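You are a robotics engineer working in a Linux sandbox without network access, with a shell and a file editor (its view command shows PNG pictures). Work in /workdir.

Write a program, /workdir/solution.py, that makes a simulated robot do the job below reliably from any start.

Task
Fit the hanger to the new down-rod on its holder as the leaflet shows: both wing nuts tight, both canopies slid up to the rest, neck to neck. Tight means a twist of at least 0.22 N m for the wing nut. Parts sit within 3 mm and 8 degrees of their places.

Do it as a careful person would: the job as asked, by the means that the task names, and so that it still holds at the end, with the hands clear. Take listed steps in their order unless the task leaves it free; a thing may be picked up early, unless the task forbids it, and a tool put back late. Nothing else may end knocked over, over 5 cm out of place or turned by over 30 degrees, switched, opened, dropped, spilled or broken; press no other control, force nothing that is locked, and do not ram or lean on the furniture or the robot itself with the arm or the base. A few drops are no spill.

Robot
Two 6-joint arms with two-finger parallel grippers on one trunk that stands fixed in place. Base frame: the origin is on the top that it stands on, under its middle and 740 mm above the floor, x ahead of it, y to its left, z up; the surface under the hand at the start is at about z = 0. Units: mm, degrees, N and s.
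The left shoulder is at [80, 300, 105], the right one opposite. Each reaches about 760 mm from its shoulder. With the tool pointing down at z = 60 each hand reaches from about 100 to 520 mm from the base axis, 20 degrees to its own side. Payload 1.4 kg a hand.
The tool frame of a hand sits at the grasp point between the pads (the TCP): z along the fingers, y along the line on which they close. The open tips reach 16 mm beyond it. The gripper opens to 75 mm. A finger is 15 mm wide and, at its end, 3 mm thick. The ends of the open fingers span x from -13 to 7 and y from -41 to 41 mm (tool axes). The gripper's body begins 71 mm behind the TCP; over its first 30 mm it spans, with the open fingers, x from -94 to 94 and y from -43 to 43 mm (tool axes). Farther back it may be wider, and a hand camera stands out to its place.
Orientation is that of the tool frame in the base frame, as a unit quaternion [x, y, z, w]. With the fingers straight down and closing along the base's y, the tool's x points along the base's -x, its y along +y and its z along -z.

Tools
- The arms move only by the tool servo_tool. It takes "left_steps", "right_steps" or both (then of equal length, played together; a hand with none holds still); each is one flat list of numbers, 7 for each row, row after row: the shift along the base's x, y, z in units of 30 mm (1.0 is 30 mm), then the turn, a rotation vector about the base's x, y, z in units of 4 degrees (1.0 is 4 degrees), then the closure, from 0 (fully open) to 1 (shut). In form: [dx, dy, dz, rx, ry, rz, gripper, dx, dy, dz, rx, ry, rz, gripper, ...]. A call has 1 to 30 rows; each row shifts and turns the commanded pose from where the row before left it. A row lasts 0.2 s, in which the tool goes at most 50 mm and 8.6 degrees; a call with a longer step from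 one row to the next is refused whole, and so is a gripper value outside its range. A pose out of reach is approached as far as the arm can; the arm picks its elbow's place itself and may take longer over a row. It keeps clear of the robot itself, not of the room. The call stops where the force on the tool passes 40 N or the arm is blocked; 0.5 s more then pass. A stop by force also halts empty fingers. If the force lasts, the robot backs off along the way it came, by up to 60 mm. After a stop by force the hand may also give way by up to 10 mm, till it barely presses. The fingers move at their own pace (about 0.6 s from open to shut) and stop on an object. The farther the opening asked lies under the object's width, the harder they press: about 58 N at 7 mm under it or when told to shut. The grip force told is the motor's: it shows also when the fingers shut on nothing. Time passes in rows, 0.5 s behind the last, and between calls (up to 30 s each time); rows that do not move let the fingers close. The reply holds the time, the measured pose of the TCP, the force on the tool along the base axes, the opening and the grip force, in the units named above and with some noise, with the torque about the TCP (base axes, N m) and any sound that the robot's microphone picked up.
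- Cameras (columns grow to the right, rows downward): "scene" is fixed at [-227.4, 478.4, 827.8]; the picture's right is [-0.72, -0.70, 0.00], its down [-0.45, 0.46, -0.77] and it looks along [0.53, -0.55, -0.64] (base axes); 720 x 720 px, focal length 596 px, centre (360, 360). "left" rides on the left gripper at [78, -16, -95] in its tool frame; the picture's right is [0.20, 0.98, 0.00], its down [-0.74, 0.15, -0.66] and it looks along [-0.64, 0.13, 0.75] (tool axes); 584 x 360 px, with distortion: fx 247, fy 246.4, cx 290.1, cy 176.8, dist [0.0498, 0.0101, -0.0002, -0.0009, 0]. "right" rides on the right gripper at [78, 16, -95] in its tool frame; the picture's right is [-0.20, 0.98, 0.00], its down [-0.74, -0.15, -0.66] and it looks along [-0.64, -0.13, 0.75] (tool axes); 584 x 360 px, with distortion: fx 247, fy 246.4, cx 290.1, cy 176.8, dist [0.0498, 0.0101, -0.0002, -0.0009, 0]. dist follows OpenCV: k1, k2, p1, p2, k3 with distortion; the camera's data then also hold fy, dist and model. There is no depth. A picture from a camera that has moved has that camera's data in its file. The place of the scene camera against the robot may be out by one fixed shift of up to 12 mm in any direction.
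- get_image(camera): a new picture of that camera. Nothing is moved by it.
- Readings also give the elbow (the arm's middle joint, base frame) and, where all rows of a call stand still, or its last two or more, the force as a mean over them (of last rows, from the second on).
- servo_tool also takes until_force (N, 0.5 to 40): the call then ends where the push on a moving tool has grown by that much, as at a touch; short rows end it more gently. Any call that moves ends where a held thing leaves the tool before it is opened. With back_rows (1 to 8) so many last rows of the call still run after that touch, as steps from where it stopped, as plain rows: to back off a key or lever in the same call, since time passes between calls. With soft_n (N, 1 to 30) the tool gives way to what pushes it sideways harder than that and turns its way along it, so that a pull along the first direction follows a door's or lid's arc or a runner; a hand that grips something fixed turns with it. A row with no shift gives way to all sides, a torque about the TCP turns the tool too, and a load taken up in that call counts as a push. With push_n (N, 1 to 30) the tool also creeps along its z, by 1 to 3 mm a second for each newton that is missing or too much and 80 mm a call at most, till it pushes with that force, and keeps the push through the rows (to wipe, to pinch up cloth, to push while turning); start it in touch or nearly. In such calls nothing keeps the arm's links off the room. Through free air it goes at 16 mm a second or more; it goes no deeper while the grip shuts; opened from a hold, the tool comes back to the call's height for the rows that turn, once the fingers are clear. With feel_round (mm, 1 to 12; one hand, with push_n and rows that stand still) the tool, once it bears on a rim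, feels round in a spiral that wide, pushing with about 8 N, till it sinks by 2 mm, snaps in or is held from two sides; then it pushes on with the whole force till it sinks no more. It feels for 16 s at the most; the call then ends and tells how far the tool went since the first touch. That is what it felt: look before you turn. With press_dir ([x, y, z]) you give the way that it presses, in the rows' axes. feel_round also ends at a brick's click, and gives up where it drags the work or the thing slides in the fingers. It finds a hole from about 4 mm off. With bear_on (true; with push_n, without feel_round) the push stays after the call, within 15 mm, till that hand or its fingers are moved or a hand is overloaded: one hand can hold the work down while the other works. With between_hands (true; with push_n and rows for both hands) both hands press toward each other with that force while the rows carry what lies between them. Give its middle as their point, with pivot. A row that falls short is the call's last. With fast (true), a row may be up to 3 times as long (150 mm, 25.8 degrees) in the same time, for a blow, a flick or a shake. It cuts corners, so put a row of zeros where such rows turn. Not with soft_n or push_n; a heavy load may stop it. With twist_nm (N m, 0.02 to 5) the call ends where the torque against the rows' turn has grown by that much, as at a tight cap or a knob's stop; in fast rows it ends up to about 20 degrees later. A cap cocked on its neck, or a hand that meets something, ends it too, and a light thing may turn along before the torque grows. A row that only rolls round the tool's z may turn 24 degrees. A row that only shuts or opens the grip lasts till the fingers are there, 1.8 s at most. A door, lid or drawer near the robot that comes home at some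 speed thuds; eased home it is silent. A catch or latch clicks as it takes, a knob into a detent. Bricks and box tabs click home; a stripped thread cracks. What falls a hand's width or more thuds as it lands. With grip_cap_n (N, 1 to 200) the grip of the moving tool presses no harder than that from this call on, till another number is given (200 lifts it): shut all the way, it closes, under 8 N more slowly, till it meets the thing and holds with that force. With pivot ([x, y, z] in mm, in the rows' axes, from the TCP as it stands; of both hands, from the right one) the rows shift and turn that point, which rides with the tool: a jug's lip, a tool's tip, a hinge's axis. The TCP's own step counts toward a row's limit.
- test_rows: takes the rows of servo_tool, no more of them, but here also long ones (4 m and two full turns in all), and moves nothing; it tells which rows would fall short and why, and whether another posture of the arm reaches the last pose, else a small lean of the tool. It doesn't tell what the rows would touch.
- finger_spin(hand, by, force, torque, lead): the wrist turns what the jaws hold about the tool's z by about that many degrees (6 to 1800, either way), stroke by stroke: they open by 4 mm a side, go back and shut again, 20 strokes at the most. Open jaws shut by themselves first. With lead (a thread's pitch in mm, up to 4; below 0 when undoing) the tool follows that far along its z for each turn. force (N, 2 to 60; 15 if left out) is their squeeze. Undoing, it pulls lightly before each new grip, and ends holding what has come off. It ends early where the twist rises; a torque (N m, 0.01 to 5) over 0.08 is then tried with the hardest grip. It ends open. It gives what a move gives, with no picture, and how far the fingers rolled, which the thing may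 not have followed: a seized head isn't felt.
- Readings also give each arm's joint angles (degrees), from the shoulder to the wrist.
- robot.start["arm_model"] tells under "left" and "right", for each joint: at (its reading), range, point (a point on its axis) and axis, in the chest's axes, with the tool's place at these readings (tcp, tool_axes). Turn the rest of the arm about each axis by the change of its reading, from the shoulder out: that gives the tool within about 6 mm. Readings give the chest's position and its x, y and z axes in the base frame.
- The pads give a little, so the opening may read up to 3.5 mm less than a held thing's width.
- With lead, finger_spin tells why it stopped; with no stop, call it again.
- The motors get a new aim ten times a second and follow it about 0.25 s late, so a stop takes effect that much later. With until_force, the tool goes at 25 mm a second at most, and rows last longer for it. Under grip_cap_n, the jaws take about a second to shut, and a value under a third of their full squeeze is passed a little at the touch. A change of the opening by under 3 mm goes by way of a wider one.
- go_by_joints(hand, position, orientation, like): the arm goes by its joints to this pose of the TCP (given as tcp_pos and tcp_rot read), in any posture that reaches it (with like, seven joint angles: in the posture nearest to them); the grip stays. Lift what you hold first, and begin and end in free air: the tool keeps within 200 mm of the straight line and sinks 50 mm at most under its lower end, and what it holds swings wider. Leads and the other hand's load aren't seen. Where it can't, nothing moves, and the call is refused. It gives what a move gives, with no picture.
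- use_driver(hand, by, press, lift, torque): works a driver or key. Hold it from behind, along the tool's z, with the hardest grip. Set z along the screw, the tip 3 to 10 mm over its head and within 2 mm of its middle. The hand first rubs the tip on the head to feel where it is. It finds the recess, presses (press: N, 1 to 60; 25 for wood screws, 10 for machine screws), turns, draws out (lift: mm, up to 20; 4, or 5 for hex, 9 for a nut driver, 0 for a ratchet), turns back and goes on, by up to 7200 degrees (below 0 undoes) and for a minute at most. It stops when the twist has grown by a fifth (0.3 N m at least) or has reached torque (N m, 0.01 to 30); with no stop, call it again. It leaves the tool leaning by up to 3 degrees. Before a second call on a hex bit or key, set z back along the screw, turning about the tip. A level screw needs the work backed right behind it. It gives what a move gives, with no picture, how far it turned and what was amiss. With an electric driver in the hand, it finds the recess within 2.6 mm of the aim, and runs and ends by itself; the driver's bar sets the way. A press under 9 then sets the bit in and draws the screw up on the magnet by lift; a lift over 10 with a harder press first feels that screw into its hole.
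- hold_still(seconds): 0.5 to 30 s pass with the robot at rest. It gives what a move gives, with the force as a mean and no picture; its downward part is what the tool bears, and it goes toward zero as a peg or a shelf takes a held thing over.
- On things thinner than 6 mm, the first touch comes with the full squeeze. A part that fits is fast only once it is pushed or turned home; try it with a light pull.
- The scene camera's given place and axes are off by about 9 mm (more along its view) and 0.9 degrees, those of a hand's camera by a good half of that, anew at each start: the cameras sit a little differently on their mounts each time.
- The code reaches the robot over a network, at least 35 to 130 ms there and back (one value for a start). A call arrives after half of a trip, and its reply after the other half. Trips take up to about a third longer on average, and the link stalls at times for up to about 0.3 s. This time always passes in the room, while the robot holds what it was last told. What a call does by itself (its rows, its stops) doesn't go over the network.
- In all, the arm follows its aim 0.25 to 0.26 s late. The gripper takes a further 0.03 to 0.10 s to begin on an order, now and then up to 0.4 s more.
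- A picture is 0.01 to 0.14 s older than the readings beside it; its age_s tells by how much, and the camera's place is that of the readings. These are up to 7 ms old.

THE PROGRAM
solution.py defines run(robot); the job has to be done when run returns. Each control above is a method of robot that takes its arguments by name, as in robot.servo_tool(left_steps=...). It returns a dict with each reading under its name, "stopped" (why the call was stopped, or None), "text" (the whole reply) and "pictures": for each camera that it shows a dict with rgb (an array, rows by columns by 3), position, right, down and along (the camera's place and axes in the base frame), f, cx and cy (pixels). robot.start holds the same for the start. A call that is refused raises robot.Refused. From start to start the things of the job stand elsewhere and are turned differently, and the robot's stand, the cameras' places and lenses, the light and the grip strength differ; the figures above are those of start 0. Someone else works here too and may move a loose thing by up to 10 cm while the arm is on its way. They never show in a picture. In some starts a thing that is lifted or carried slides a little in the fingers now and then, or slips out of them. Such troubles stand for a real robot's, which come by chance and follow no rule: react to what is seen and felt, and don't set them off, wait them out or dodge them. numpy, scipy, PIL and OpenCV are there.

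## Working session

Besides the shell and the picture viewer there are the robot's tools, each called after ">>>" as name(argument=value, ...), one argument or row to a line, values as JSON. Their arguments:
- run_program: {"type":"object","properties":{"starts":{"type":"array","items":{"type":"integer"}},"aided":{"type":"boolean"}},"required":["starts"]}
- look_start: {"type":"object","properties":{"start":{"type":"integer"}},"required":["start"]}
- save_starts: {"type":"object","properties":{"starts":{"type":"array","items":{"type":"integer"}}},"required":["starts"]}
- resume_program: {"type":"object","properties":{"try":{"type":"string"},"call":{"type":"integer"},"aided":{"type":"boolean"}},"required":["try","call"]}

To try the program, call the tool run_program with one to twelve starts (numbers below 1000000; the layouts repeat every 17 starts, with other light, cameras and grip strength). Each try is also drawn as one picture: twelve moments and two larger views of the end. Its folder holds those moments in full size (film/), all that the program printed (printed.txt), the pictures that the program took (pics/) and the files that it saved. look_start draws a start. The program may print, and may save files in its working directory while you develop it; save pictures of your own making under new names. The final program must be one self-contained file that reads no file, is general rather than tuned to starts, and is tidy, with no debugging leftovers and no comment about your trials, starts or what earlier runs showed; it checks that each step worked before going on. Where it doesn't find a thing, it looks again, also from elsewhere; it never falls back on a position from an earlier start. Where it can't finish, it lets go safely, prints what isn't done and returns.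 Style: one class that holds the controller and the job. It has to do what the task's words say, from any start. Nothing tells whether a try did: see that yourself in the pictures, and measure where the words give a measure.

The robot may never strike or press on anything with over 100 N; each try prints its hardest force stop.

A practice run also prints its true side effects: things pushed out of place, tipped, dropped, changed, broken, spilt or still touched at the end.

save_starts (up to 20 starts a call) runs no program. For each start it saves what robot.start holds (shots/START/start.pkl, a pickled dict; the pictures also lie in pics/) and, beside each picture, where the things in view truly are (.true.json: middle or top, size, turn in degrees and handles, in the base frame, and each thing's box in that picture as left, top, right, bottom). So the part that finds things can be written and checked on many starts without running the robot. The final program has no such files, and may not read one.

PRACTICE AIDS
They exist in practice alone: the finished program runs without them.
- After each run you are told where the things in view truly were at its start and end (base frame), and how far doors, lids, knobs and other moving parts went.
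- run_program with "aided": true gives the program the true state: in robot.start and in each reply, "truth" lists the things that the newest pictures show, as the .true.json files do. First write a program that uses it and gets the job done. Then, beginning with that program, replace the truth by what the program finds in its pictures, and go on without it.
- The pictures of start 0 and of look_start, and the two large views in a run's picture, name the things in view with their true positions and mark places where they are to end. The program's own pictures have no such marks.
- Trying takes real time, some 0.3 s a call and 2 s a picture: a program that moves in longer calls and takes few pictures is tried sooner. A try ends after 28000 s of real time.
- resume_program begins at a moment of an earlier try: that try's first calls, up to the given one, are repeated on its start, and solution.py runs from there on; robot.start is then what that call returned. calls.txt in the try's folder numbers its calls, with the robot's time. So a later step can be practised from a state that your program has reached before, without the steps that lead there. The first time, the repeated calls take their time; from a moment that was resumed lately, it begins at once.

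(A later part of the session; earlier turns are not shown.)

>>> run_program(
  starts=[1020,1022,1023,1025,1026,1027,1028,1029,1030,1031,1032,1036],
  aided=true,
)

```text
start 1020: the program ran to its end; ended at 1695 s after 938 calls; force stops 0; side effects: none; picture: runs/025_start1020/film.png
truly, at the start (base frame, mm): hanger bolt middle [467.0, 48.0, 21.0], turned 70.0 degrees; hanger bolt middle [255.0, 270.0, 21.0], turned 145.0 degrees; hanger strap middle [315.0, 15.0, 14.0], turned -77.0 degrees; new down-rod middle [251.0, -219.0, 9.0], turned 81.0 degrees; brass bush middle [555.0, 98.0, 9.0], turned 55.0 degrees; rubber reel middle [579.0, 330.0, 9.0], turned -83.0 degrees; hanger strap middle [355.0, -228.0, 2.0], turned -81.0 degrees; wide washer middle [428.0, 187.0, 9.0], turned -98.0 degrees; new canopy middle [353.0, -646.0, 26.0], turned 138.0 degrees; new canopy middle [438.0, -401.0, 26.0], turned 11.0 degrees; wing nut middle [209.0, 141.0, 9.0], turned -107.0 degrees; wing nut middle [384.0, -72.0, 9.0], turned 161.0 degrees; yellow plug middle [399.0, 342.0, 7.0], turned -90.0 degrees; yellow test lead middle [287.0, 400.0, 3.0]; yellow plug middle [399.0, 458.0, 7.0], turned -90.0 degrees; hanger leaflet middle [606.0, -150.0, 214.0], turned -90.0 degrees
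truly, at the end (base frame, mm): hanger bolt middle [460.0, -50.0, 56.0], turned -96.0 degrees; hanger bolt middle [460.0, 14.0, 56.0], turned -92.0 degrees; hanger strap middle [460.0, -18.0, 63.0], turned -90.0 degrees; new down-rod middle [460.0, -185.0, 53.0], turned -90.0 degrees; rubber reel middle [460.0, 14.0, 52.0], turned -111.0 degrees; hanger strap middle [460.0, -18.0, 42.0], turned 89.0 degrees; wide washer middle [460.0, 14.0, 66.0], turned -174.0 degrees; wide washer middle [460.0, -50.0, 66.0], turned -125.0 degrees; new canopy middle [460.0, -232.0, 52.0], turned -90.0 degrees; new canopy middle [460.0, -285.0, 52.0], turned 90.0 degrees; wing nut middle [460.0, 14.0, 76.0], turned -119.0 degrees; wing nut middle [460.0, -50.0, 76.0], turned 135.0 degrees; hanger leaflet middle [606.0, -150.0, 214.0], turned -90.0 degrees; yellow test lead middle [287.0, 400.0, 3.0]; black plug middle [399.0, 517.0, 7.0], turned -90.0 degrees; yellow plug middle [399.0, 342.0, 7.0], turned -90.0 degrees
The hanger and both canopies are fitted.
fitted 13 troubles 3

start 1022: the program ran to its end; ended at 2286 s after 1078 calls; force stops 0; side effects: none; picture: runs/025_start1022/film.png
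truly, at the start (base frame, mm): hanger bolt middle [457.0, 183.0, 21.0], turned -1.0 degrees; hanger bolt middle [387.0, -289.0, 21.0], turned 118.0 degrees; hanger strap middle [309.0, -97.0, 14.0], turned -100.0 degrees; new down-rod middle [354.0, -549.0, 9.0], turned -87.0 degrees; rubber reel middle [405.0, -134.0, 9.0], turned -148.0 degrees; hanger strap middle [303.0, -239.0, 9.0], turned -90.0 degrees; wide washer middle [403.0, 118.0, 9.0], turned -93.0 degrees; wide washer middle [333.0, 48.0, 13.0], turned -60.0 degrees; new canopy middle [409.0, -372.0, 26.0], turned -98.0 degrees; new canopy middle [602.0, -620.0, 26.0], turned 93.0 degrees; wing nut middle [423.0, -20.0, 6.0], turned -144.0 degrees; wing nut middle [209.0, -96.0, 9.0], turned -168.0 degrees; yellow plug middle [399.0, 242.0, 7.0], turned -90.0 degrees; yellow plug middle [399.0, 358.0, 7.0], turned -90.0 degrees; yellow test lead middle [287.0, 300.0, 3.0]; black plug middle [399.0, 417.0, 7.0], turned -90.0 degrees
truly, at the end (base frame, mm): hanger bolt middle [460.0, -150.0, 56.0], turned -34.0 degrees; hanger strap middle [460.0, -118.0, 42.0], turned 90.0 degrees; new down-rod middle [461.0, -285.0, 53.0], turned -90.0 degrees; rubber reel middle [460.0, -86.0, 53.0], turned -149.0 degrees; hanger strap middle [461.0, -118.0, 63.0], turned 90.0 degrees; wide washer middle [460.0, -150.0, 66.0], turned -124.0 degrees; wide washer middle [461.0, -86.0, 66.0], turned -95.0 degrees; new canopy middle [461.0, -332.0, 52.0], turned -90.0 degrees; new canopy middle [461.0, -385.0, 52.0], turned 91.0 degrees; wing nut middle [460.0, -86.0, 76.0], turned -59.0 degrees; wing nut middle [460.0, -150.0, 76.0], turned 135.0 degrees; hanger leaflet middle [606.0, -250.0, 214.0], turned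 -90.0 degrees; yellow test lead middle [287.0, 300.0, 3.0]; yellow plug middle [399.0, 242.0, 7.0], turned -90.0 degrees
The hanger and both canopies are fitted.
fitted 13 troubles 4

start 1023: the program ran to its end; ended at 2503 s after 1186 calls; force stops 0; side effects: none; picture: runs/025_start1023/film.png
truly, at the start (base frame, mm): hanger bolt middle [248.0, 262.0, 21.0], turned -30.0 degrees; hanger bolt middle [361.0, 518.0, 29.0], turned 29.0 degrees; hanger strap middle [408.0, 216.0, 2.0], turned -103.0 degrees; new down-rod middle [313.0, -259.0, 9.0], turned -26.0 degrees; brass bush middle [360.0, 303.0, 9.0], turned -158.0 degrees; rubber reel middle [451.0, 482.0, 17.0], turned 80.0 degrees; hanger strap middle [363.0, 79.0, 3.0], turned -61.0 degrees; wide washer middle [379.0, 475.0, 9.0], turned -66.0 degrees; wide washer middle [320.0, 455.0, 9.0], turned -95.0 degrees; new canopy middle [141.0, 11.0, 26.0], turned -98.0 degrees; new canopy middle [594.0, -340.0, 26.0], turned 134.0 degrees; wing nut middle [111.0, 505.0, 9.0], turned 81.0 degrees; wing nut middle [599.0, 424.0, 9.0], turned -6.0 degrees; yellow test lead middle [287.0, 700.0, 3.0]; yellow plug middle [399.0, 642.0, 7.0], turned -90.0 degrees; yellow plug middle [399.0, 758.0, 7.0], turned -90.0 degrees
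truly, at the end (base frame, mm): hanger bolt middle [460.0, 314.0, 56.0], turned -35.0 degrees; hanger bolt middle [460.0, 250.0, 56.0], turned -35.0 degrees; hanger strap middle [460.0, 282.0, 42.0], turned 89.0 degrees; new down-rod middle [460.0, 115.0, 53.0], turned 90.0 degrees; rubber reel middle [461.0, 314.0, 52.0], turned -145.0 degrees; hanger strap middle [460.0, 282.0, 63.0], turned 90.0 degrees; wide washer middle [460.0, 314.0, 66.0], turned -127.0 degrees; wide washer middle [460.0, 251.0, 66.0], turned -51.0 degrees; new canopy middle [141.0, 11.0, 26.0], turned -98.0 degrees; new canopy middle [594.0, -340.0, 26.0], turned 134.0 degrees; wing nut middle [460.0, 250.0, 76.0], turned -66.0 degrees; wing nut middle [460.0, 314.0, 79.0], turned 16.0 degrees; hanger leaflet middle [606.0, 150.0, 214.0], turned -90.0 degrees; yellow plug middle [399.0, 642.0, 7.0], turned -90.0 degrees; yellow test lead middle [287.0, 700.0, 3.0]
self.robot.servo_tool(**steps, **options))
    ~~~~~~~~~^^^^^^^^^^^^^^^^^^^^^^^^^^^^^^^^^^^^^^^^^^^
  File "/workdir/probe.py", line 62, in note
    if reply.get('time_s',0)>2500: raise RuntimeError('time cap')
                                   ^^^^^^^^^^^^^^^^^^^^^^^^^^^^^^
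RuntimeError: time cap

fitted 10 troubles 9

start 1025: the program ran to its end; ended at 1382 s after 776 calls; force stops 0; side effects: none; picture: runs/025_start1025/film.png
truly, at the start (base frame, mm): hanger bolt middle [403.0, 335.0, 29.0], turned -5.0 degrees; hanger bolt middle [468.0, 479.0, 21.0], turned -68.0 degrees; hanger strap middle [276.0, 187.0, 2.0], turned -99.0 degrees; new down-rod middle [175.0, -94.0, 9.0], turned 114.0 degrees; brass bush middle [346.0, 301.0, 17.0], turned 178.0 degrees; rubber reel middle [447.0, 92.0, 17.0], turned 92.0 degrees; hanger strap middle [324.0, -17.0, 4.0], turned -105.0 degrees; wide washer middle [402.0, 403.0, 9.0], turned -82.0 degrees; wide washer middle [337.0, 353.0, 9.0], turned -87.0 degrees; new canopy middle [448.0, -50.0, 26.0], turned -4.0 degrees; new canopy middle [345.0, -446.0, 26.0], turned -150.0 degrees; wing nut middle [414.0, 496.0, 9.0], turned 79.0 degrees; wing nut middle [511.0, 532.0, 9.0], turned 111.0 degrees; yellow plug middle [399.0, 542.0, 7.0], turned -90.0 degrees; hanger leaflet middle [606.0, 50.0, 214.0], turned -90.0 degrees; yellow test lead middle [287.0, 600.0, 3.0]
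truly, at the end (base frame, mm): hanger strap middle [460.0, 181.0, 42.0], turned -90.0 degrees; new down-rod middle [461.0, 15.0, 53.0], turned 90.0 degrees; rubber reel middle [460.0, 214.0, 52.0], turned -25.0 degrees; hanger strap middle [460.0, 182.0, 63.0], turned -90.0 degrees; wide washer middle [460.0, 150.0, 66.0], turned -152.0 degrees; wide washer middle [460.0, 215.0, 66.0], turned -97.0 degrees; new canopy middle [461.0, -31.0, 52.0], turned -90.0 degrees; new canopy middle [461.0, -85.0, 52.0], turned 90.0 degrees; wing nut middle [460.0, 150.0, 76.0], turned 103.0 degrees; wing nut middle [460.0, 214.0, 76.0], turned 91.0 degrees; hanger leaflet middle [606.0, 50.0, 214.0], turned -90.0 degrees
The hanger and both canopies are fitted.
fitted 13 troubles 0

start 1026: the program ran to its end; ended at 1927 s after 1134 calls; force stops 0; side effects: none; picture: runs/025_start1026/film.png
truly, at the start (base frame, mm): hanger bolt middle [449.0, 437.0, 21.0], turned 110.0 degrees; hanger bolt middle [404.0, 20.0, 5.0], turned -179.0 degrees; hanger strap middle [287.0, 159.0, 2.0], turned -106.0 degrees; new down-rod middle [354.0, -338.0, 9.0], turned 105.0 degrees; brass bush middle [203.0, 320.0, 9.0], turned 87.0 degrees; rubber reel middle [409.0, 186.0, 9.0], turned -136.0 degrees; hanger strap middle [314.0, -44.0, 9.0], turned -84.0 degrees; wide washer middle [337.0, 359.0, 13.0], turned -113.0 degrees; wide washer middle [395.0, 356.0, 9.0], turned -81.0 degrees; new canopy middle [467.0, -118.0, 26.0], turned 97.0 degrees; new canopy middle [111.0, -158.0, 26.0], turned -60.0 degrees; wing nut middle [227.0, 446.0, 9.0], turned 136.0 degrees; wing nut middle [486.0, 58.0, 17.0], turned 178.0 degrees; yellow plug middle [399.0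, 492.0, 7.0], turned -90.0 degrees; yellow test lead middle [287.0, 550.0, 3.0]; yellow plug middle [399.0, 608.0, 7.0], turned -90.0 degrees
truly, at the end (base frame, mm): hanger strap middle [460.0, 131.0, 42.0], turned 89.0 degrees; new down-rod middle [461.0, -35.0, 53.0], turned -90.0 degrees; rubber reel middle [460.0, 163.0, 52.0], turned -46.0 degrees; hanger strap middle [460.0, 132.0, 63.0], turned -90.0 degrees; wide washer middle [461.0, 100.0, 66.0], turned 17.0 degrees; wide washer middle [460.0, 164.0, 66.0], turned 112.0 degrees; new canopy middle [461.0, -135.0, 52.0], turned 90.0 degrees; new canopy middle [461.0, -82.0, 52.0], turned -90.0 degrees; wing nut middle [460.0, 100.0, 76.0], turned 82.0 degrees; wing nut middle [460.0, 164.0, 76.0], turned -101.0 degrees; hanger leaflet middle [606.0, 0.0, 214.0], turned -90.0 degrees; yellow test lead middle [287.0, 550.0, 3.0]; yellow plug middle [399.0, 492.0, 7.0], turned -90.0 degrees; yellow plug middle [399.0, 608.0, 7.0], turned -90.0 degrees; black plug middle [399.0, 667.0, 7.0], turned -90.0 degrees
The hanger and both canopies are fitted.
fitted 13 troubles 6

start 1027: the program ran to its end; ended at 1449 s after 836 calls; force stops 0; side effects: none; picture: runs/025_start1027/film.png
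truly, at the start (base frame, mm): hanger bolt middle [570.0, -7.0, 21.0], turned 134.0 degrees; hanger bolt middle [260.0, -219.0, 21.0], turned -129.0 degrees; hanger strap middle [269.0, -356.0, 2.0], turned -81.0 degrees; new down-rod middle [181.0, -676.0, 9.0], turned 61.0 degrees; rubber reel middle [600.0, -108.0, 9.0], turned 96.0 degrees; hanger strap middle [384.0, -519.0, 2.0], turned -72.0 degrees; wide washer middle [385.0, -88.0, 9.0], turned -62.0 degrees; wide washer middle [378.0, -163.0, 9.0], turned -106.0 degrees; new canopy middle [438.0, -694.0, 26.0], turned 129.0 degrees; new canopy middle [342.0, -783.0, 26.0], turned 101.0 degrees; wing nut middle [503.0, 18.0, 9.0], turned -18.0 degrees; wing nut middle [448.0, -128.0, 17.0], turned -70.0 degrees; black plug middle [399.0, 217.0, 7.0], turned -90.0 degrees; yellow plug middle [399.0, 158.0, 7.0], turned -90.0 degrees; hanger leaflet middle [606.0, -450.0, 214.0], turned -90.0 degrees; yellow test lead middle [287.0, 100.0, 3.0]
truly, at the end (base frame, mm): hanger bolt middle [460.0, -350.0, 56.0], turned 84.0 degrees; hanger strap middle [460.0, -318.0, 42.0], turned -91.0 degrees; new down-rod middle [461.0, -484.0, 53.0], turned 90.0 degrees; rubber reel middle [460.0, -286.0, 52.0], turned 20.0 degrees; hanger strap middle [460.0, -318.0, 63.0], turned 89.0 degrees; wide washer middle [460.0, -285.0, 66.0], turned 95.0 degrees; wide washer middle [461.0, -350.0, 66.0], turned -50.0 degrees; new canopy middle [461.0, -531.0, 52.0], turned -90.0 degrees; new canopy middle [462.0, -585.0, 52.0], turned 92.0 degrees; wing nut middle [460.0, -286.0, 76.0], turned -59.0 degrees; wing nut middle [460.0, -350.0, 76.0], turned -77.0 degrees; hanger leaflet middle [606.0, -450.0, 214.0], turned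 -90.0 degrees
The hanger and both canopies are fitted.
fitted 13 troubles 1

start 1028: the program ran to its end; ended at 1425 s after 789 calls; force stops 0; side effects: none; picture: runs/025_start1028/film.png
truly, at the start (base frame, mm): hanger bolt middle [373.0, 346.0, 29.0], turned 179.0 degrees; hanger bolt middle [190.0, 194.0, 21.0], turned 144.0 degrees; hanger strap middle [274.0, 205.0, 2.0], turned -107.0 degrees; new down-rod middle [156.0, -71.0, 9.0], turned 85.0 degrees; rubber reel middle [396.0, 207.0, 9.0], turned 26.0 degrees; hanger strap middle [326.0, -19.0, 4.0], turned -80.0 degrees; wide washer middle [421.0, 341.0, 9.0], turned -116.0 degrees; wide washer middle [361.0, 387.0, 9.0], turned -63.0 degrees; new canopy middle [428.0, -336.0, 26.0], turned -44.0 degrees; new canopy middle [398.0, -183.0, 26.0], turned 22.0 degrees; wing nut middle [329.0, 495.0, 9.0], turned -56.0 degrees; wing nut middle [593.0, 360.0, 9.0], turned 138.0 degrees; yellow plug middle [399.0, 542.0, 7.0], turned -90.0 degrees; hanger leaflet middle [606.0, 50.0, 214.0], turned -90.0 degrees; yellow test lead middle [287.0, 600.0, 3.0]
truly, at the end (base frame, mm): new down-rod middle [461.0, 15.0, 53.0], turned 90.0 degrees; rubber reel middle [460.0, 214.0, 52.0], turned -108.0 degrees; hanger strap middle [460.0, 182.0, 63.0], turned -90.0 degrees; new canopy middle [461.0, -85.0, 52.0], turned 91.0 degrees; new canopy middle [461.0, -32.0, 52.0], turned -90.0 degrees; wing nut middle [460.0, 214.0, 76.0], turned -178.0 degrees; hanger leaflet middle [606.0, 50.0, 214.0], turned -90.0 degrees
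The hanger and both canopies are fitted.
fitted 13 troubles 1

start 1029: the program ran to its end; ended at 1499 s after 820 calls; force stops 0; side effects: none; picture: runs/025_start1029/film.png
truly, at the start (base frame, mm): hanger bolt middle [522.0, 421.0, 29.0], turned -106.0 degrees; hanger bolt middle [438.0, 448.0, 29.0], turned 37.0 degrees; hanger strap middle [255.0, 202.0, 2.0], turned -73.0 degrees; new down-rod middle [148.0, 100.0, 9.0], turned -104.0 degrees; brass bush middle [330.0, 583.0, 9.0], turned 29.0 degrees; rubber reel middle [394.0, 151.0, 9.0], turned -77.0 degrees; hanger strap middle [369.0, 63.0, 2.0], turned -79.0 degrees; wide washer middle [411.0, 507.0, 9.0], turned -55.0 degrees; wide washer middle [359.0, 441.0, 9.0], turned -71.0 degrees; new canopy middle [579.0, -187.0, 26.0], turned -145.0 degrees; new canopy middle [393.0, -214.0, 26.0], turned -108.0 degrees; wing nut middle [495.0, 613.0, 9.0], turned 141.0 degrees; wing nut middle [575.0, 423.0, 9.0], turned 28.0 degrees; yellow test lead middle [287.0, 700.0, 3.0]; yellow plug middle [399.0, 642.0, 7.0], turned -90.0 degrees; yellow plug middle [399.0, 758.0, 7.0], turned -90.0 degrees
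truly, at the end (base frame, mm): hanger bolt middle [460.0, 250.0, 56.0], turned 24.0 degrees; hanger strap middle [460.0, 282.0, 42.0], turned 90.0 degrees; new down-rod middle [461.0, 115.0, 53.0], turned -90.0 degrees; rubber reel middle [460.0, 314.0, 52.0], turned 162.0 degrees; hanger strap middle [460.0, 282.0, 63.0], turned 90.0 degrees; wide washer middle [460.0, 250.0, 66.0], turned -101.0 degrees; wide washer middle [460.0, 314.0, 66.0], turned 142.0 degrees; new canopy middle [461.0, 15.0, 52.0], turned 89.0 degrees; new canopy middle [461.0, 69.0, 52.0], turned -90.0 degrees; wing nut middle [460.0, 250.0, 76.0], turned 88.0 degrees; wing nut middle [460.0, 314.0, 76.0], turned 98.0 degrees; hanger leaflet middle [606.0, 150.0, 214.0], turned -90.0 degrees; yellow plug middle [399.0, 642.0, 7.0], turned -90.0 degrees
The hanger and both canopies are fitted.
fitted 13 troubles 5

start 1030: the program ran to its end; ended at 1490 s after 823 calls; force stops 0; side effects: none; picture: runs/025_start1030/film.png
truly, at the start (base frame, mm): hanger bolt middle [326.0, -245.0, 21.0], turned -67.0 degrees; hanger bolt middle [441.0, -197.0, 21.0], turned -161.0 degrees; hanger strap middle [336.0, -351.0, 2.0], turned -80.0 degrees; new down-rod middle [115.0, -601.0, 9.0], turned -59.0 degrees; brass bush middle [371.0, -202.0, 9.0], turned -39.0 degrees; rubber reel middle [158.0, -227.0, 9.0], turned 0.0 degrees; hanger strap middle [225.0, -394.0, 2.0], turned -76.0 degrees; wide washer middle [260.0, -37.0, 17.0], turned -90.0 degrees; wide washer middle [326.0, -119.0, 9.0], turned -65.0 degrees; new canopy middle [366.0, -506.0, 26.0], turned 34.0 degrees; wing nut middle [358.0, -63.0, 17.0], turned 35.0 degrees; wing nut middle [559.0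, -112.0, 9.0], turned 150.0 degrees; black plug middle [349.0, 267.0, 7.0], turned -90.0 degrees; yellow plug middle [349.0, 208.0, 7.0], turned -90.0 degrees; hanger leaflet middle [556.0, -400.0, 214.0], turned -90.0 degrees; yellow test lead middle [237.0, 150.0, 3.0]
truly, at the end (base frame, mm): hanger bolt middle [410.0, -236.0, 56.0], turned -96.0 degrees; hanger bolt middle [410.0, -300.0, 56.0], turned -36.0 degrees; hanger strap middle [410.0, -268.0, 42.0], turned 90.0 degrees; new down-rod middle [411.0, -435.0, 53.0], turned -90.0 degrees; rubber reel middle [410.0, -236.0, 52.0], turned 149.0 degrees; hanger strap middle [410.0, -268.0, 63.0], turned 91.0 degrees; wide washer middle [410.0, -235.0, 66.0], turned -84.0 degrees; wide washer middle [410.0, -300.0, 66.0], turned -126.0 degrees; new canopy middle [411.0, -482.0, 52.0], turned -90.0 degrees; new canopy middle [411.0, -536.0, 52.0], turned 90.0 degrees; wing nut middle [410.0, -300.0, 76.0], turned -68.0 degrees; wing nut middle [410.0, -236.0, 76.0], turned -162.0 degrees; hanger leaflet middle [556.0, -400.0, 214.0], turned -90.0 degrees; black plug middle [349.0, 267.0, 7.0], turned -90.0 degrees; yellow plug middle [349.0, 208.0, 7.0], turned -90.0 degrees; yellow test lead middle [237.0, 150.0, 3.0]
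The hanger and both canopies are fitted.
fitted 13 troubles 0

start 1031: the program ran to its end; ended at 1461 s after 814 calls; force stops 0; side effects: none; picture: runs/025_start1031/film.png
truly, at the start (base frame, mm): hanger bolt middle [508.0, 359.0, 21.0], turned -3.0 degrees; hanger strap middle [385.0, 82.0, 2.0], turned -119.0 degrees; new down-rod middle [269.0, -196.0, 9.0], turned -6.0 degrees; brass bush middle [397.0, 216.0, 17.0], turned 127.0 degrees; rubber reel middle [462.0, 341.0, 9.0], turned -91.0 degrees; hanger strap middle [271.0, -30.0, 2.0], turned -87.0 degrees; wide washer middle [357.0, 270.0, 9.0], turned -115.0 degrees; wide washer middle [359.0, 189.0, 9.0], turned -99.0 degrees; new canopy middle [414.0, -370.0, 26.0], turned 99.0 degrees; new canopy middle [381.0, -453.0, 26.0], turned 64.0 degrees; wing nut middle [207.0, 137.0, 9.0], turned 88.0 degrees; wing nut middle [478.0, 108.0, 9.0], turned 124.0 degrees; yellow plug middle [399.0, 392.0, 7.0], turned -90.0 degrees; yellow test lead middle [287.0, 450.0, 3.0]; yellow plug middle [399.0, 508.0, 7.0], turned -90.0 degrees; hanger leaflet middle [606.0, -100.0, 214.0], turned -90.0 degrees
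truly, at the end (base frame, mm): hanger bolt middle [460.0, 64.0, 56.0], turned -36.0 degrees; hanger bolt middle [460.0, 0.0, 56.0], turned 85.0 degrees; hanger strap middle [460.0, 31.0, 42.0], turned 90.0 degrees; new down-rod middle [460.0, -135.0, 53.0], turned -90.0 degrees; rubber reel middle [460.0, 64.0, 52.0], turned -136.0 degrees; hanger strap middle [460.0, 32.0, 63.0], turned -90.0 degrees; wide washer middle [460.0, 0.0, 66.0], turned -175.0 degrees; wide washer middle [460.0, 64.0, 66.0], turned -129.0 degrees; new canopy middle [460.0, -181.0, 52.0], turned -90.0 degrees; new canopy middle [460.0, -235.0, 52.0], turned 90.0 degrees; wing nut middle [460.0, 0.0, 76.0], turned 145.0 degrees; wing nut middle [460.0, 64.0, 76.0], turned -116.0 degrees; hanger leaflet middle [606.0, -100.0, 214.0], turned -90.0 degrees; yellow test lead middle [287.0, 450.0, 3.0]; yellow plug middle [399.0, 508.0, 7.0], turned -90.0 degrees; black plug middle [399.0, 567.0, 7.0], turned -90.0 degrees
The hanger and both canopies are fitted.
fitted 13 troubles 1

start 1032: the program ran to its end; ended at 1569 s after 840 calls; force stops 0; side effects: none; picture: runs/025_start1032/film.png
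truly, at the start (base frame, mm): hanger bolt middle [273.0, -115.0, 21.0], turned 34.0 degrees; hanger strap middle [383.0, -32.0, 2.0], turned -74.0 degrees; new down-rod middle [347.0, -290.0, 12.0], turned 16.0 degrees; brass bush middle [176.0, 311.0, 9.0], turned -76.0 degrees; rubber reel middle [626.0, 253.0, 9.0], turned 5.0 degrees; hanger strap middle [361.0, -170.0, 3.0], turned -69.0 degrees; wide washer middle [386.0, 263.0, 9.0], turned -113.0 degrees; wide washer middle [436.0, 251.0, 9.0], turned -57.0 degrees; new canopy middle [325.0, -397.0, 26.0], turned 160.0 degrees; new canopy middle [454.0, -580.0, 26.0], turned 60.0 degrees; wing nut middle [423.0, 76.0, 9.0], turned -91.0 degrees; wing nut middle [212.0, -100.0, 9.0], turned -37.0 degrees; yellow plug middle [399.0, 392.0, 7.0], turned -90.0 degrees; yellow test lead middle [287.0, 450.0, 3.0]; yellow plug middle [399.0, 508.0, 7.0], turned -90.0 degrees; hanger leaflet middle [606.0, -100.0, 214.0], turned -90.0 degrees
truly, at the end (base frame, mm): hanger bolt middle [460.0, 0.0, 56.0], turned -95.0 degrees; hanger bolt middle [460.0, 64.0, 56.0], turned -154.0 degrees; hanger strap middle [460.0, 32.0, 42.0], turned -91.0 degrees; new down-rod middle [460.0, -135.0, 53.0], turned -90.0 degrees; rubber reel middle [460.0, 64.0, 52.0], turned 17.0 degrees; hanger strap middle [460.0, 32.0, 63.0], turned -91.0 degrees; wide washer middle [460.0, 64.0, 66.0], turned 10.0 degrees; wide washer middle [460.0, 0.0, 66.0], turned 51.0 degrees; new canopy middle [461.0, -235.0, 52.0], turned 90.0 degrees; new canopy middle [461.0, -182.0, 52.0], turned -90.0 degrees; wing nut middle [460.0, 64.0, 76.0], turned -88.0 degrees; wing nut middle [460.0, 0.0, 76.0], turned 55.0 degrees; hanger leaflet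 middle [606.0, -100.0, 214.0], turned -90.0 degrees; yellow test lead middle [287.0, 450.0, 3.0]; yellow plug middle [399.0, 508.0, 7.0], turned -90.0 degrees; black plug middle [399.0, 567.0, 7.0], turned -90.0 degrees
The hanger and both canopies are fitted.
fitted 13 troubles 2

start 1036: the program ran to its end; ended at 1791 s after 980 calls; force stops 0; side effects: none; picture: runs/025_start1036/film.png
truly, at the start (base frame, mm): hanger bolt middle [507.0, 494.0, 21.0], turned -119.0 degrees; hanger bolt middle [272.0, 237.0, 21.0], turned -38.0 degrees; hanger strap middle [373.0, 197.0, 2.0], turned -69.0 degrees; new down-rod middle [175.0, -161.0, 11.0], turned -19.0 degrees; brass bush middle [470.0, 270.0, 9.0], turned -136.0 degrees; rubber reel middle [560.0, 465.0, 9.0], turned -66.0 degrees; hanger strap middle [386.0, -33.0, 2.0], turned -64.0 degrees; wide washer middle [379.0, 410.0, 9.0], turned -99.0 degrees; wide washer middle [395.0, 359.0, 9.0], turned -106.0 degrees; new canopy middle [415.0, -297.0, 26.0], turned 34.0 degrees; new canopy middle [608.0, -279.0, 26.0], turned -62.0 degrees; wing nut middle [525.0, 312.0, 17.0], turned 12.0 degrees; wing nut middle [242.0, 279.0, 9.0], turned 152.0 degrees; yellow plug middle [399.0, 542.0, 7.0], turned -90.0 degrees; hanger leaflet middle [608.0, 51.0, 214.0], turned -91.0 degrees; yellow test lead middle [287.0, 600.0, 3.0]
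truly, at the end (base frame, mm): new down-rod middle [461.0, 15.0, 53.0], turned 90.0 degrees; rubber reel middle [460.0, 214.0, 52.0], turned 127.0 degrees; new canopy middle [461.0, -32.0, 52.0], turned -90.0 degrees; new canopy middle [461.0, -85.0, 52.0], turned 89.0 degrees; wing nut middle [460.0, 214.0, 76.0], turned 64.0 degrees; hanger leaflet middle [608.0, 51.0, 214.0], turned -91.0 degrees
The hanger and both canopies are fitted.
fitted 13 troubles 2
```

```bash
cd /workdir && for d in runs/025_*; do echo "== $d"; grep -h "TROUBLE\|ROLLED\| roll \|no look\|Traceback\|scene" $d/log.txt | cut -c1-130; done
```

```text
== runs/025_start1020
#13 t6 c7 scene 0.55 [-473.39   -3.23]
#170 t386 c91 TROUBLE Missing bolt
#291 t577 c114 TROUBLE Missing canopy
#417 t786 c141 TROUBLE Missing washer
== runs/025_start1022
#13 t7 c8 scene 0.7 [-463.38   81.93]
#380 t736 c118 TROUBLE Missing washer
#643 t1259 c211 TROUBLE Missing wing nut
#724 t1531 c424 TROUBLE Missing wing nut
#773 t1698 c545 TROUBLE Missing wing nut
== runs/025_start1023
#13 t6 c6 scene 0.6 [-508.37 -312.32]
#226 t409 c76 TROUBLE Trouble the rod has slipped
#257 t464 c87 TROUBLE Trouble the arm was stopped on its way
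#280 t518 c110 TROUBLE Missing rod
#302 t576 c131 TROUBLE Missing rod
#453 t951 c239 TROUBLE Missing rod
#475 t1010 c263 TROUBLE Missing rod
#622 t1374 c363 TROUBLE Missing rod
#644 t1436 c387 TROUBLE Missing rod
#813 t1839 c494 TROUBLE Missing rod
#1186 t2503 c544 Traceback (most recent call last):
Traceback (most recent call last):
== runs/025_start1025
#13 t6 c7 scene 0.61 [-467.59 -214.  ]
== runs/025_start1026
#13 t6 c8 scene 0.69 [-462.2  -153.48]
#214 t399 c76 TROUBLE Trouble the bolt does not go onto its place
#315 t536 c92 TROUBLE Trouble the bolt does not go onto its place
#457 t789 c136 roll [-1.82 -3.68 -1.24  0.95 -0.99  0.34] 0.89 0.91
#468 t813 c138 ROLLED [ 1. -0.  0. -4.  0.  0.]
#551 t913 c146 TROUBLE Trouble the reel jams
#641 t1049 c159 TROUBLE Missing washer
#659 t1080 c164 TROUBLE Missing washer
#852 t1432 c189 TROUBLE Trouble a place is out of reach
== runs/025_start1027
#13 t6 c8 scene 0.81 [-478.48  266.34]
#712 t1250 c139 TROUBLE Missing canopy
== runs/025_start1028
#13 t6 c8 scene 0.46 [-458.9  -235.44]
#308 t558 c91 TROUBLE Missing washer
== runs/025_start1029
#13 t6 c8 scene 0.73 [-468.26 -308.22]
#144 t310 c64 TROUBLE Missing bolt
#741 t1344 c155 TROUBLE Trouble no way was found to take the canopy
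#743 t1352 c160 TROUBLE Trouble no way was found to take the canopy
#743 t1352 c164 TROUBLE Trouble no way was found to take the canopy
#769 t1411 c170 TROUBLE Trouble the canopy has slipped
== runs/025_start1030
#13 t6 c8 scene 0.7 [-417.16  231.76]
== runs/025_start1031
#13 t6 c8 scene 0.63 [-457.53  -55.87]
#140 t300 c64 TROUBLE Missing bolt
== runs/025_start1032
#13 t7 c9 scene 0.61 [-451.69  -55.31]
#346 t650 c95 TROUBLE Trouble the arm was stopped on its way
#699 t1337 c144 TROUBLE Missing canopy
== runs/025_start1036
#13 t6 c8 scene 0.8 [-479.57 -210.56]
#217 t428 c75 roll [ 0.94 -2.6   0.46  0.23  1.1   0.34] 0.73 1.27
#325 t593 c90 TROUBLE Missing washer
#655 t1196 c132 TROUBLE Trouble the wing nut does not take its thread
```

```bash
cd /workdir && cat runs/025_start1025/printed.txt | tail -20 | cut -c1-600; ls runs/025_start1025 | grep -v "\.pk"
```

```text
The hanger and both canopies are fitted.
fitted 13 troubles 0
calls.txt
film
film.png
log.txt
pics
printed.txt
sag.txt
solution.py
texts.txt
truth.json
```

```bash
cd /workdir && cat lg.py | head -20; python lg.py 025_start1023 200 480 "PLAN|TROUBLE|refine rod|grip|found|doubt|CHECK|push|try" | cut -c1-190 | head -90
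```

```text
# usage: lg.py run a b [regex]  (default: no look/refine/grip lines)
import sys,re
run,a,b=sys.argv[1],int(sys.argv[2]),int(sys.argv[3]); pat=sys.argv[4] if len(sys.argv)>4 else None; out=[]
for l in open(f'/workdir/runs/{run}/log.txt'):
    m=re.match(r'#(\d+) t\d+ c\d+ +(.*)',l)
    if m and a<=int(m[1])<=b and (re.search(pat,m[2]) if pat else not re.match('look|refine|grip|CHECK',m[2])):
        out.append(m[1]+' '+re.sub(r' +',' ',m[2].split(' sd ')[0]).replace('depth','d').replace('push','p').replace('True','T').replace('False','F').replace('((','(').replace('),',',').replace('[ ','['))
print(' | '.join(out))
200 grip T [(0.76, 60)] [0.01 -0. -0. -0.12 0.1 -0.03] | 202 grip T [(0.74, 60)] [0. -0.03 0.01 -0.02 0.15 -0.01] | 203 p 2.5 d 2.03 off 0.77 [-0.73 -0.24 -0. ] | 204 p 5.5 d 6.17 off 0.62 [
```

View /workdir/runs/025_start1025/film.png

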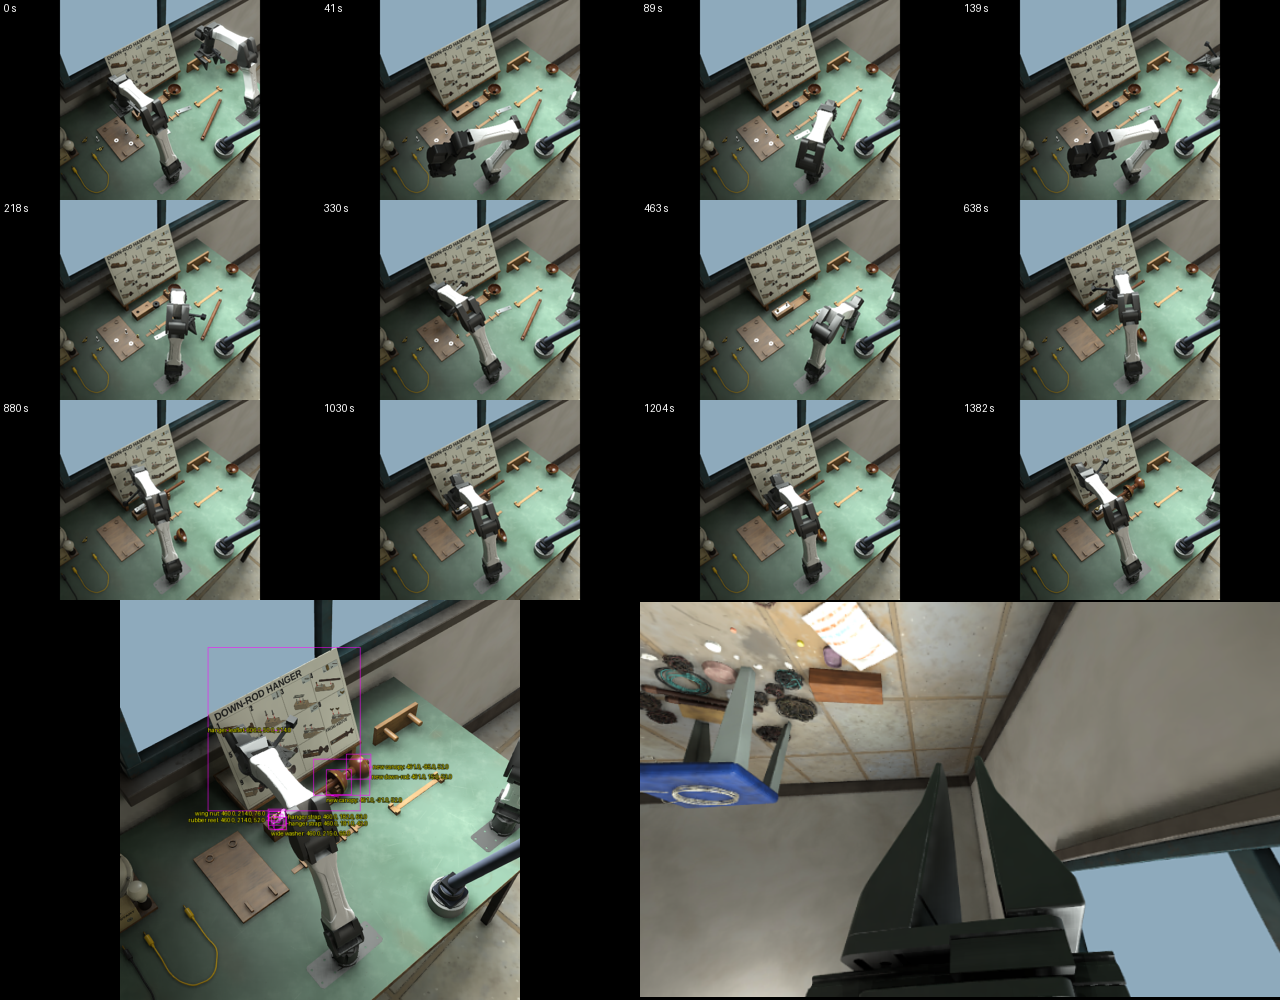

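```bash
cd /workdir && python lg.py 025_start1023 214 330 "PLAN|TROUBLE|refine rod|grip|found|doubt|push|try|no look" | cut -c1-4500; echo; python lg.py 025_start1023 331 900 "PLAN|TROUBLE|found|doubt|no look|roll" | cut -c1-4000; grep -A3 "^#25[5-7] " runs/025_start1023/texts.txt | cut -c1-260
```

```text
215 PLAN rod right 2.47 0.0 F 19.0 [0. 0. 1.] [-60. -560. 9.65] 0 | 218 refine rod T 0.99 158 [-0.06 -0.11 -0.57 0.04 0.16 0.2 ] [-147.25 -574.01 7.63] T(-147 -573 9) E(-0.3 -1.0 -1.4) | 220 refine rod T 0.97 153 [-0.16 -0.26 -0.31 0.8 -0.21 0.06] [-147.36 -574.24 7.48] T(-147 -573 9) E(-0.4 -1.2 -1.5) | 226 TROUBLE Trouble the rod has slipped | 228 grip T [(0.07, 69, (0.47, 81, (0.58, 66)] [-1.54 2.56 -7.26 -5.39 -23.56 -2.56] | 239 doubtful rod [-135.59 -578.52 9.56] 0.94 0.58 F | 247 found rod [-143.87 -574.11 9.24] 0.93 T | 247 PLAN rod right 2.47 0.0 F 19.0 [0. 0. 1.] [-60. -560. 9.65] 0 | 249 refine rod T 0.99 141 [0.46 -0.38 -0.62 -0.31 0.01 0.4 ] [-143.43 -574.48 8.63] T(-144 -573 10) E(0.6 -1.5 -1.4) | 251 refine rod T 0.98 153 [0.59 -0.55 -0.45 0.65 -0.12 -0.01] [-142.79 -574.97 8.31] T(-144 -573 10) E(1.2 -2.0 -1.7) | 256 grip T [(0.91, 106)] [-0.02 -0.01 0.21 -0.01 0.63 -0.14] | 257 TROUBLE Trouble the arm was stopped on its way | 259 grip F [(0.03, 76, (0.03, 77, (0.07, 108)] [0. 0. 0. 0. 0. 0.] | 270 doubtful rod [-38.44 -540.44 9.36] 0.96 0.58 F | 278 found rod [-38.34 -540.7 9.74] 0.95 T | 278 PLAN rod right 10.42 33.5 F 19.0 [0. 0. 1.] [0. -199.2 52.5] 0 | 280 refine rod F 0.6 9 [-0.13 -0.24 0.15 0.15 -0.42 0.17] [-38.34 -540.7 9.74] T(-38 -539 10) E(-0.3 -1.7 -0.3) | 280 TROUBLE Missing rod | 292 doubtful rod [-38.06 -540.47 9.45] 0.93 0.56 F | 300 found rod [-38.25 -540.57 8.86] 0.98 T | 300 PLAN rod right 10.43 33.5 F 19.0 [0. 0. 1.] [0. -199.2 52.5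] 0 | 302 refine rod F 0.06 6 [-0.03 0.06 -0.07 0.23 0.13 0.23] [-38.25 -540.57 8.86] T(-38 -539 10) E(-0.3 -1.6 -1.1) | 302 TROUBLE Missing rod | 314 doubtful rod [-38.24 -540.22 9.42] 0.95 0.62 F

357 doubtful rod [-38.17 -540.6 9.31] 0.94 0.71 F | 433 doubtful rod [-38.94 -540.36 9.46] 0.94 0.61 F | 441 doubtful rod [-38.94 -540.36 9.46] 0.94 0.61 F | 449 found rod [-38.51 -540.7 10.21] 0.97 T | 449 PLAN rod right 10.4 33.5 F 19.0 [0. 0. 1.] [0. -199.2 52.5] 0 | 453 TROUBLE Missing rod | 465 doubtful rod [-38.67 -539.46 9.41] 0.95 0.56 F | 473 found rod [-38.68 -540.22 9.96] 0.95 T | 473 PLAN rod right 10.44 33.5 F 19.0 [0. 0. 1.] [0. -199.2 52.5] 0 | 475 TROUBLE Missing rod | 487 doubtful rod [-38.3 -540.21 9.41] 0.93 0.72 F | 525 doubtful rod [-38.43 -540.38 9.35] 0.95 0.68 F | 603 doubtful rod [-38.3 -540.45 9.22] 0.92 0.67 F | 611 doubtful rod [-38.3 -540.45 9.22] 0.92 0.67 F | 619 found rod [-38.49 -539.95 10. ] 0.95 T | 619 PLAN rod right 10.4 33.5 F 19.0 [0. 0. 1.] [0. -199.2 52.5] 0 | 622 TROUBLE Missing rod | 634 doubtful rod [-38.18 -540.4 9.46] 0.95 0.54 F | 642 found rod [-38.25 -540.52 9.31] 0.94 T | 642 PLAN rod right 10.43 33.5 F 19.0 [0. 0. 1.] [0. -199.2 52.5] 0 | 644 TROUBLE Missing rod | 656 doubtful rod [-38.27 -540.38 9.5 ] 0.94 0.57 F | 694 doubtful rod [-38.68 -540.13 9.33] 0.94 0.73 F | 770 doubtful rod [-38.36 -540.33 9.69] 0.78 0.56 F | 778 doubtful rod [-38.36 -540.33 9.69] 0.78 0.56 F | 786 found rod [-38.62 -540.33 9.2 ] 0.95 T | 786 PLAN rod right 10.41 33.5 F 19.0 [0. 0. 1.] [0. -199.2 52.5] 0 | 813 TROUBLE Missing rod | 819 PLAN reel left 0.55 33.5 F 40.0 [0. 0. 1.] [0. 0. 52.] 0 | 846 PLAN strap left 1.58 14.5 F 26.0 [0. 0. 1.] [0. -32. 63.5] 0 | 873 PLAN washer left 0.91 11.2 F 24.0 [0. 0. 1.] [0. 0. 66.3] 0 | 897 PLAN washer left 0.88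 11.2 F 24.0 [0. 0. 1.] [0. -64. 66.3] 0
#255 servo_tool {'right_steps': 8}
time_s: 460.5
left_tcp_pos: [128.6, 519.7, 217.4]
left_tcp_rot: [-0.537, 0.799, 0.177, 0.202]
--
#257 servo_tool {'right_steps': 12}
time_s: 464.0
left_tcp_pos: [128.6, 519.7, 217.4]
left_tcp_rot: [-0.537, 0.799, 0.177, 0.202]
```

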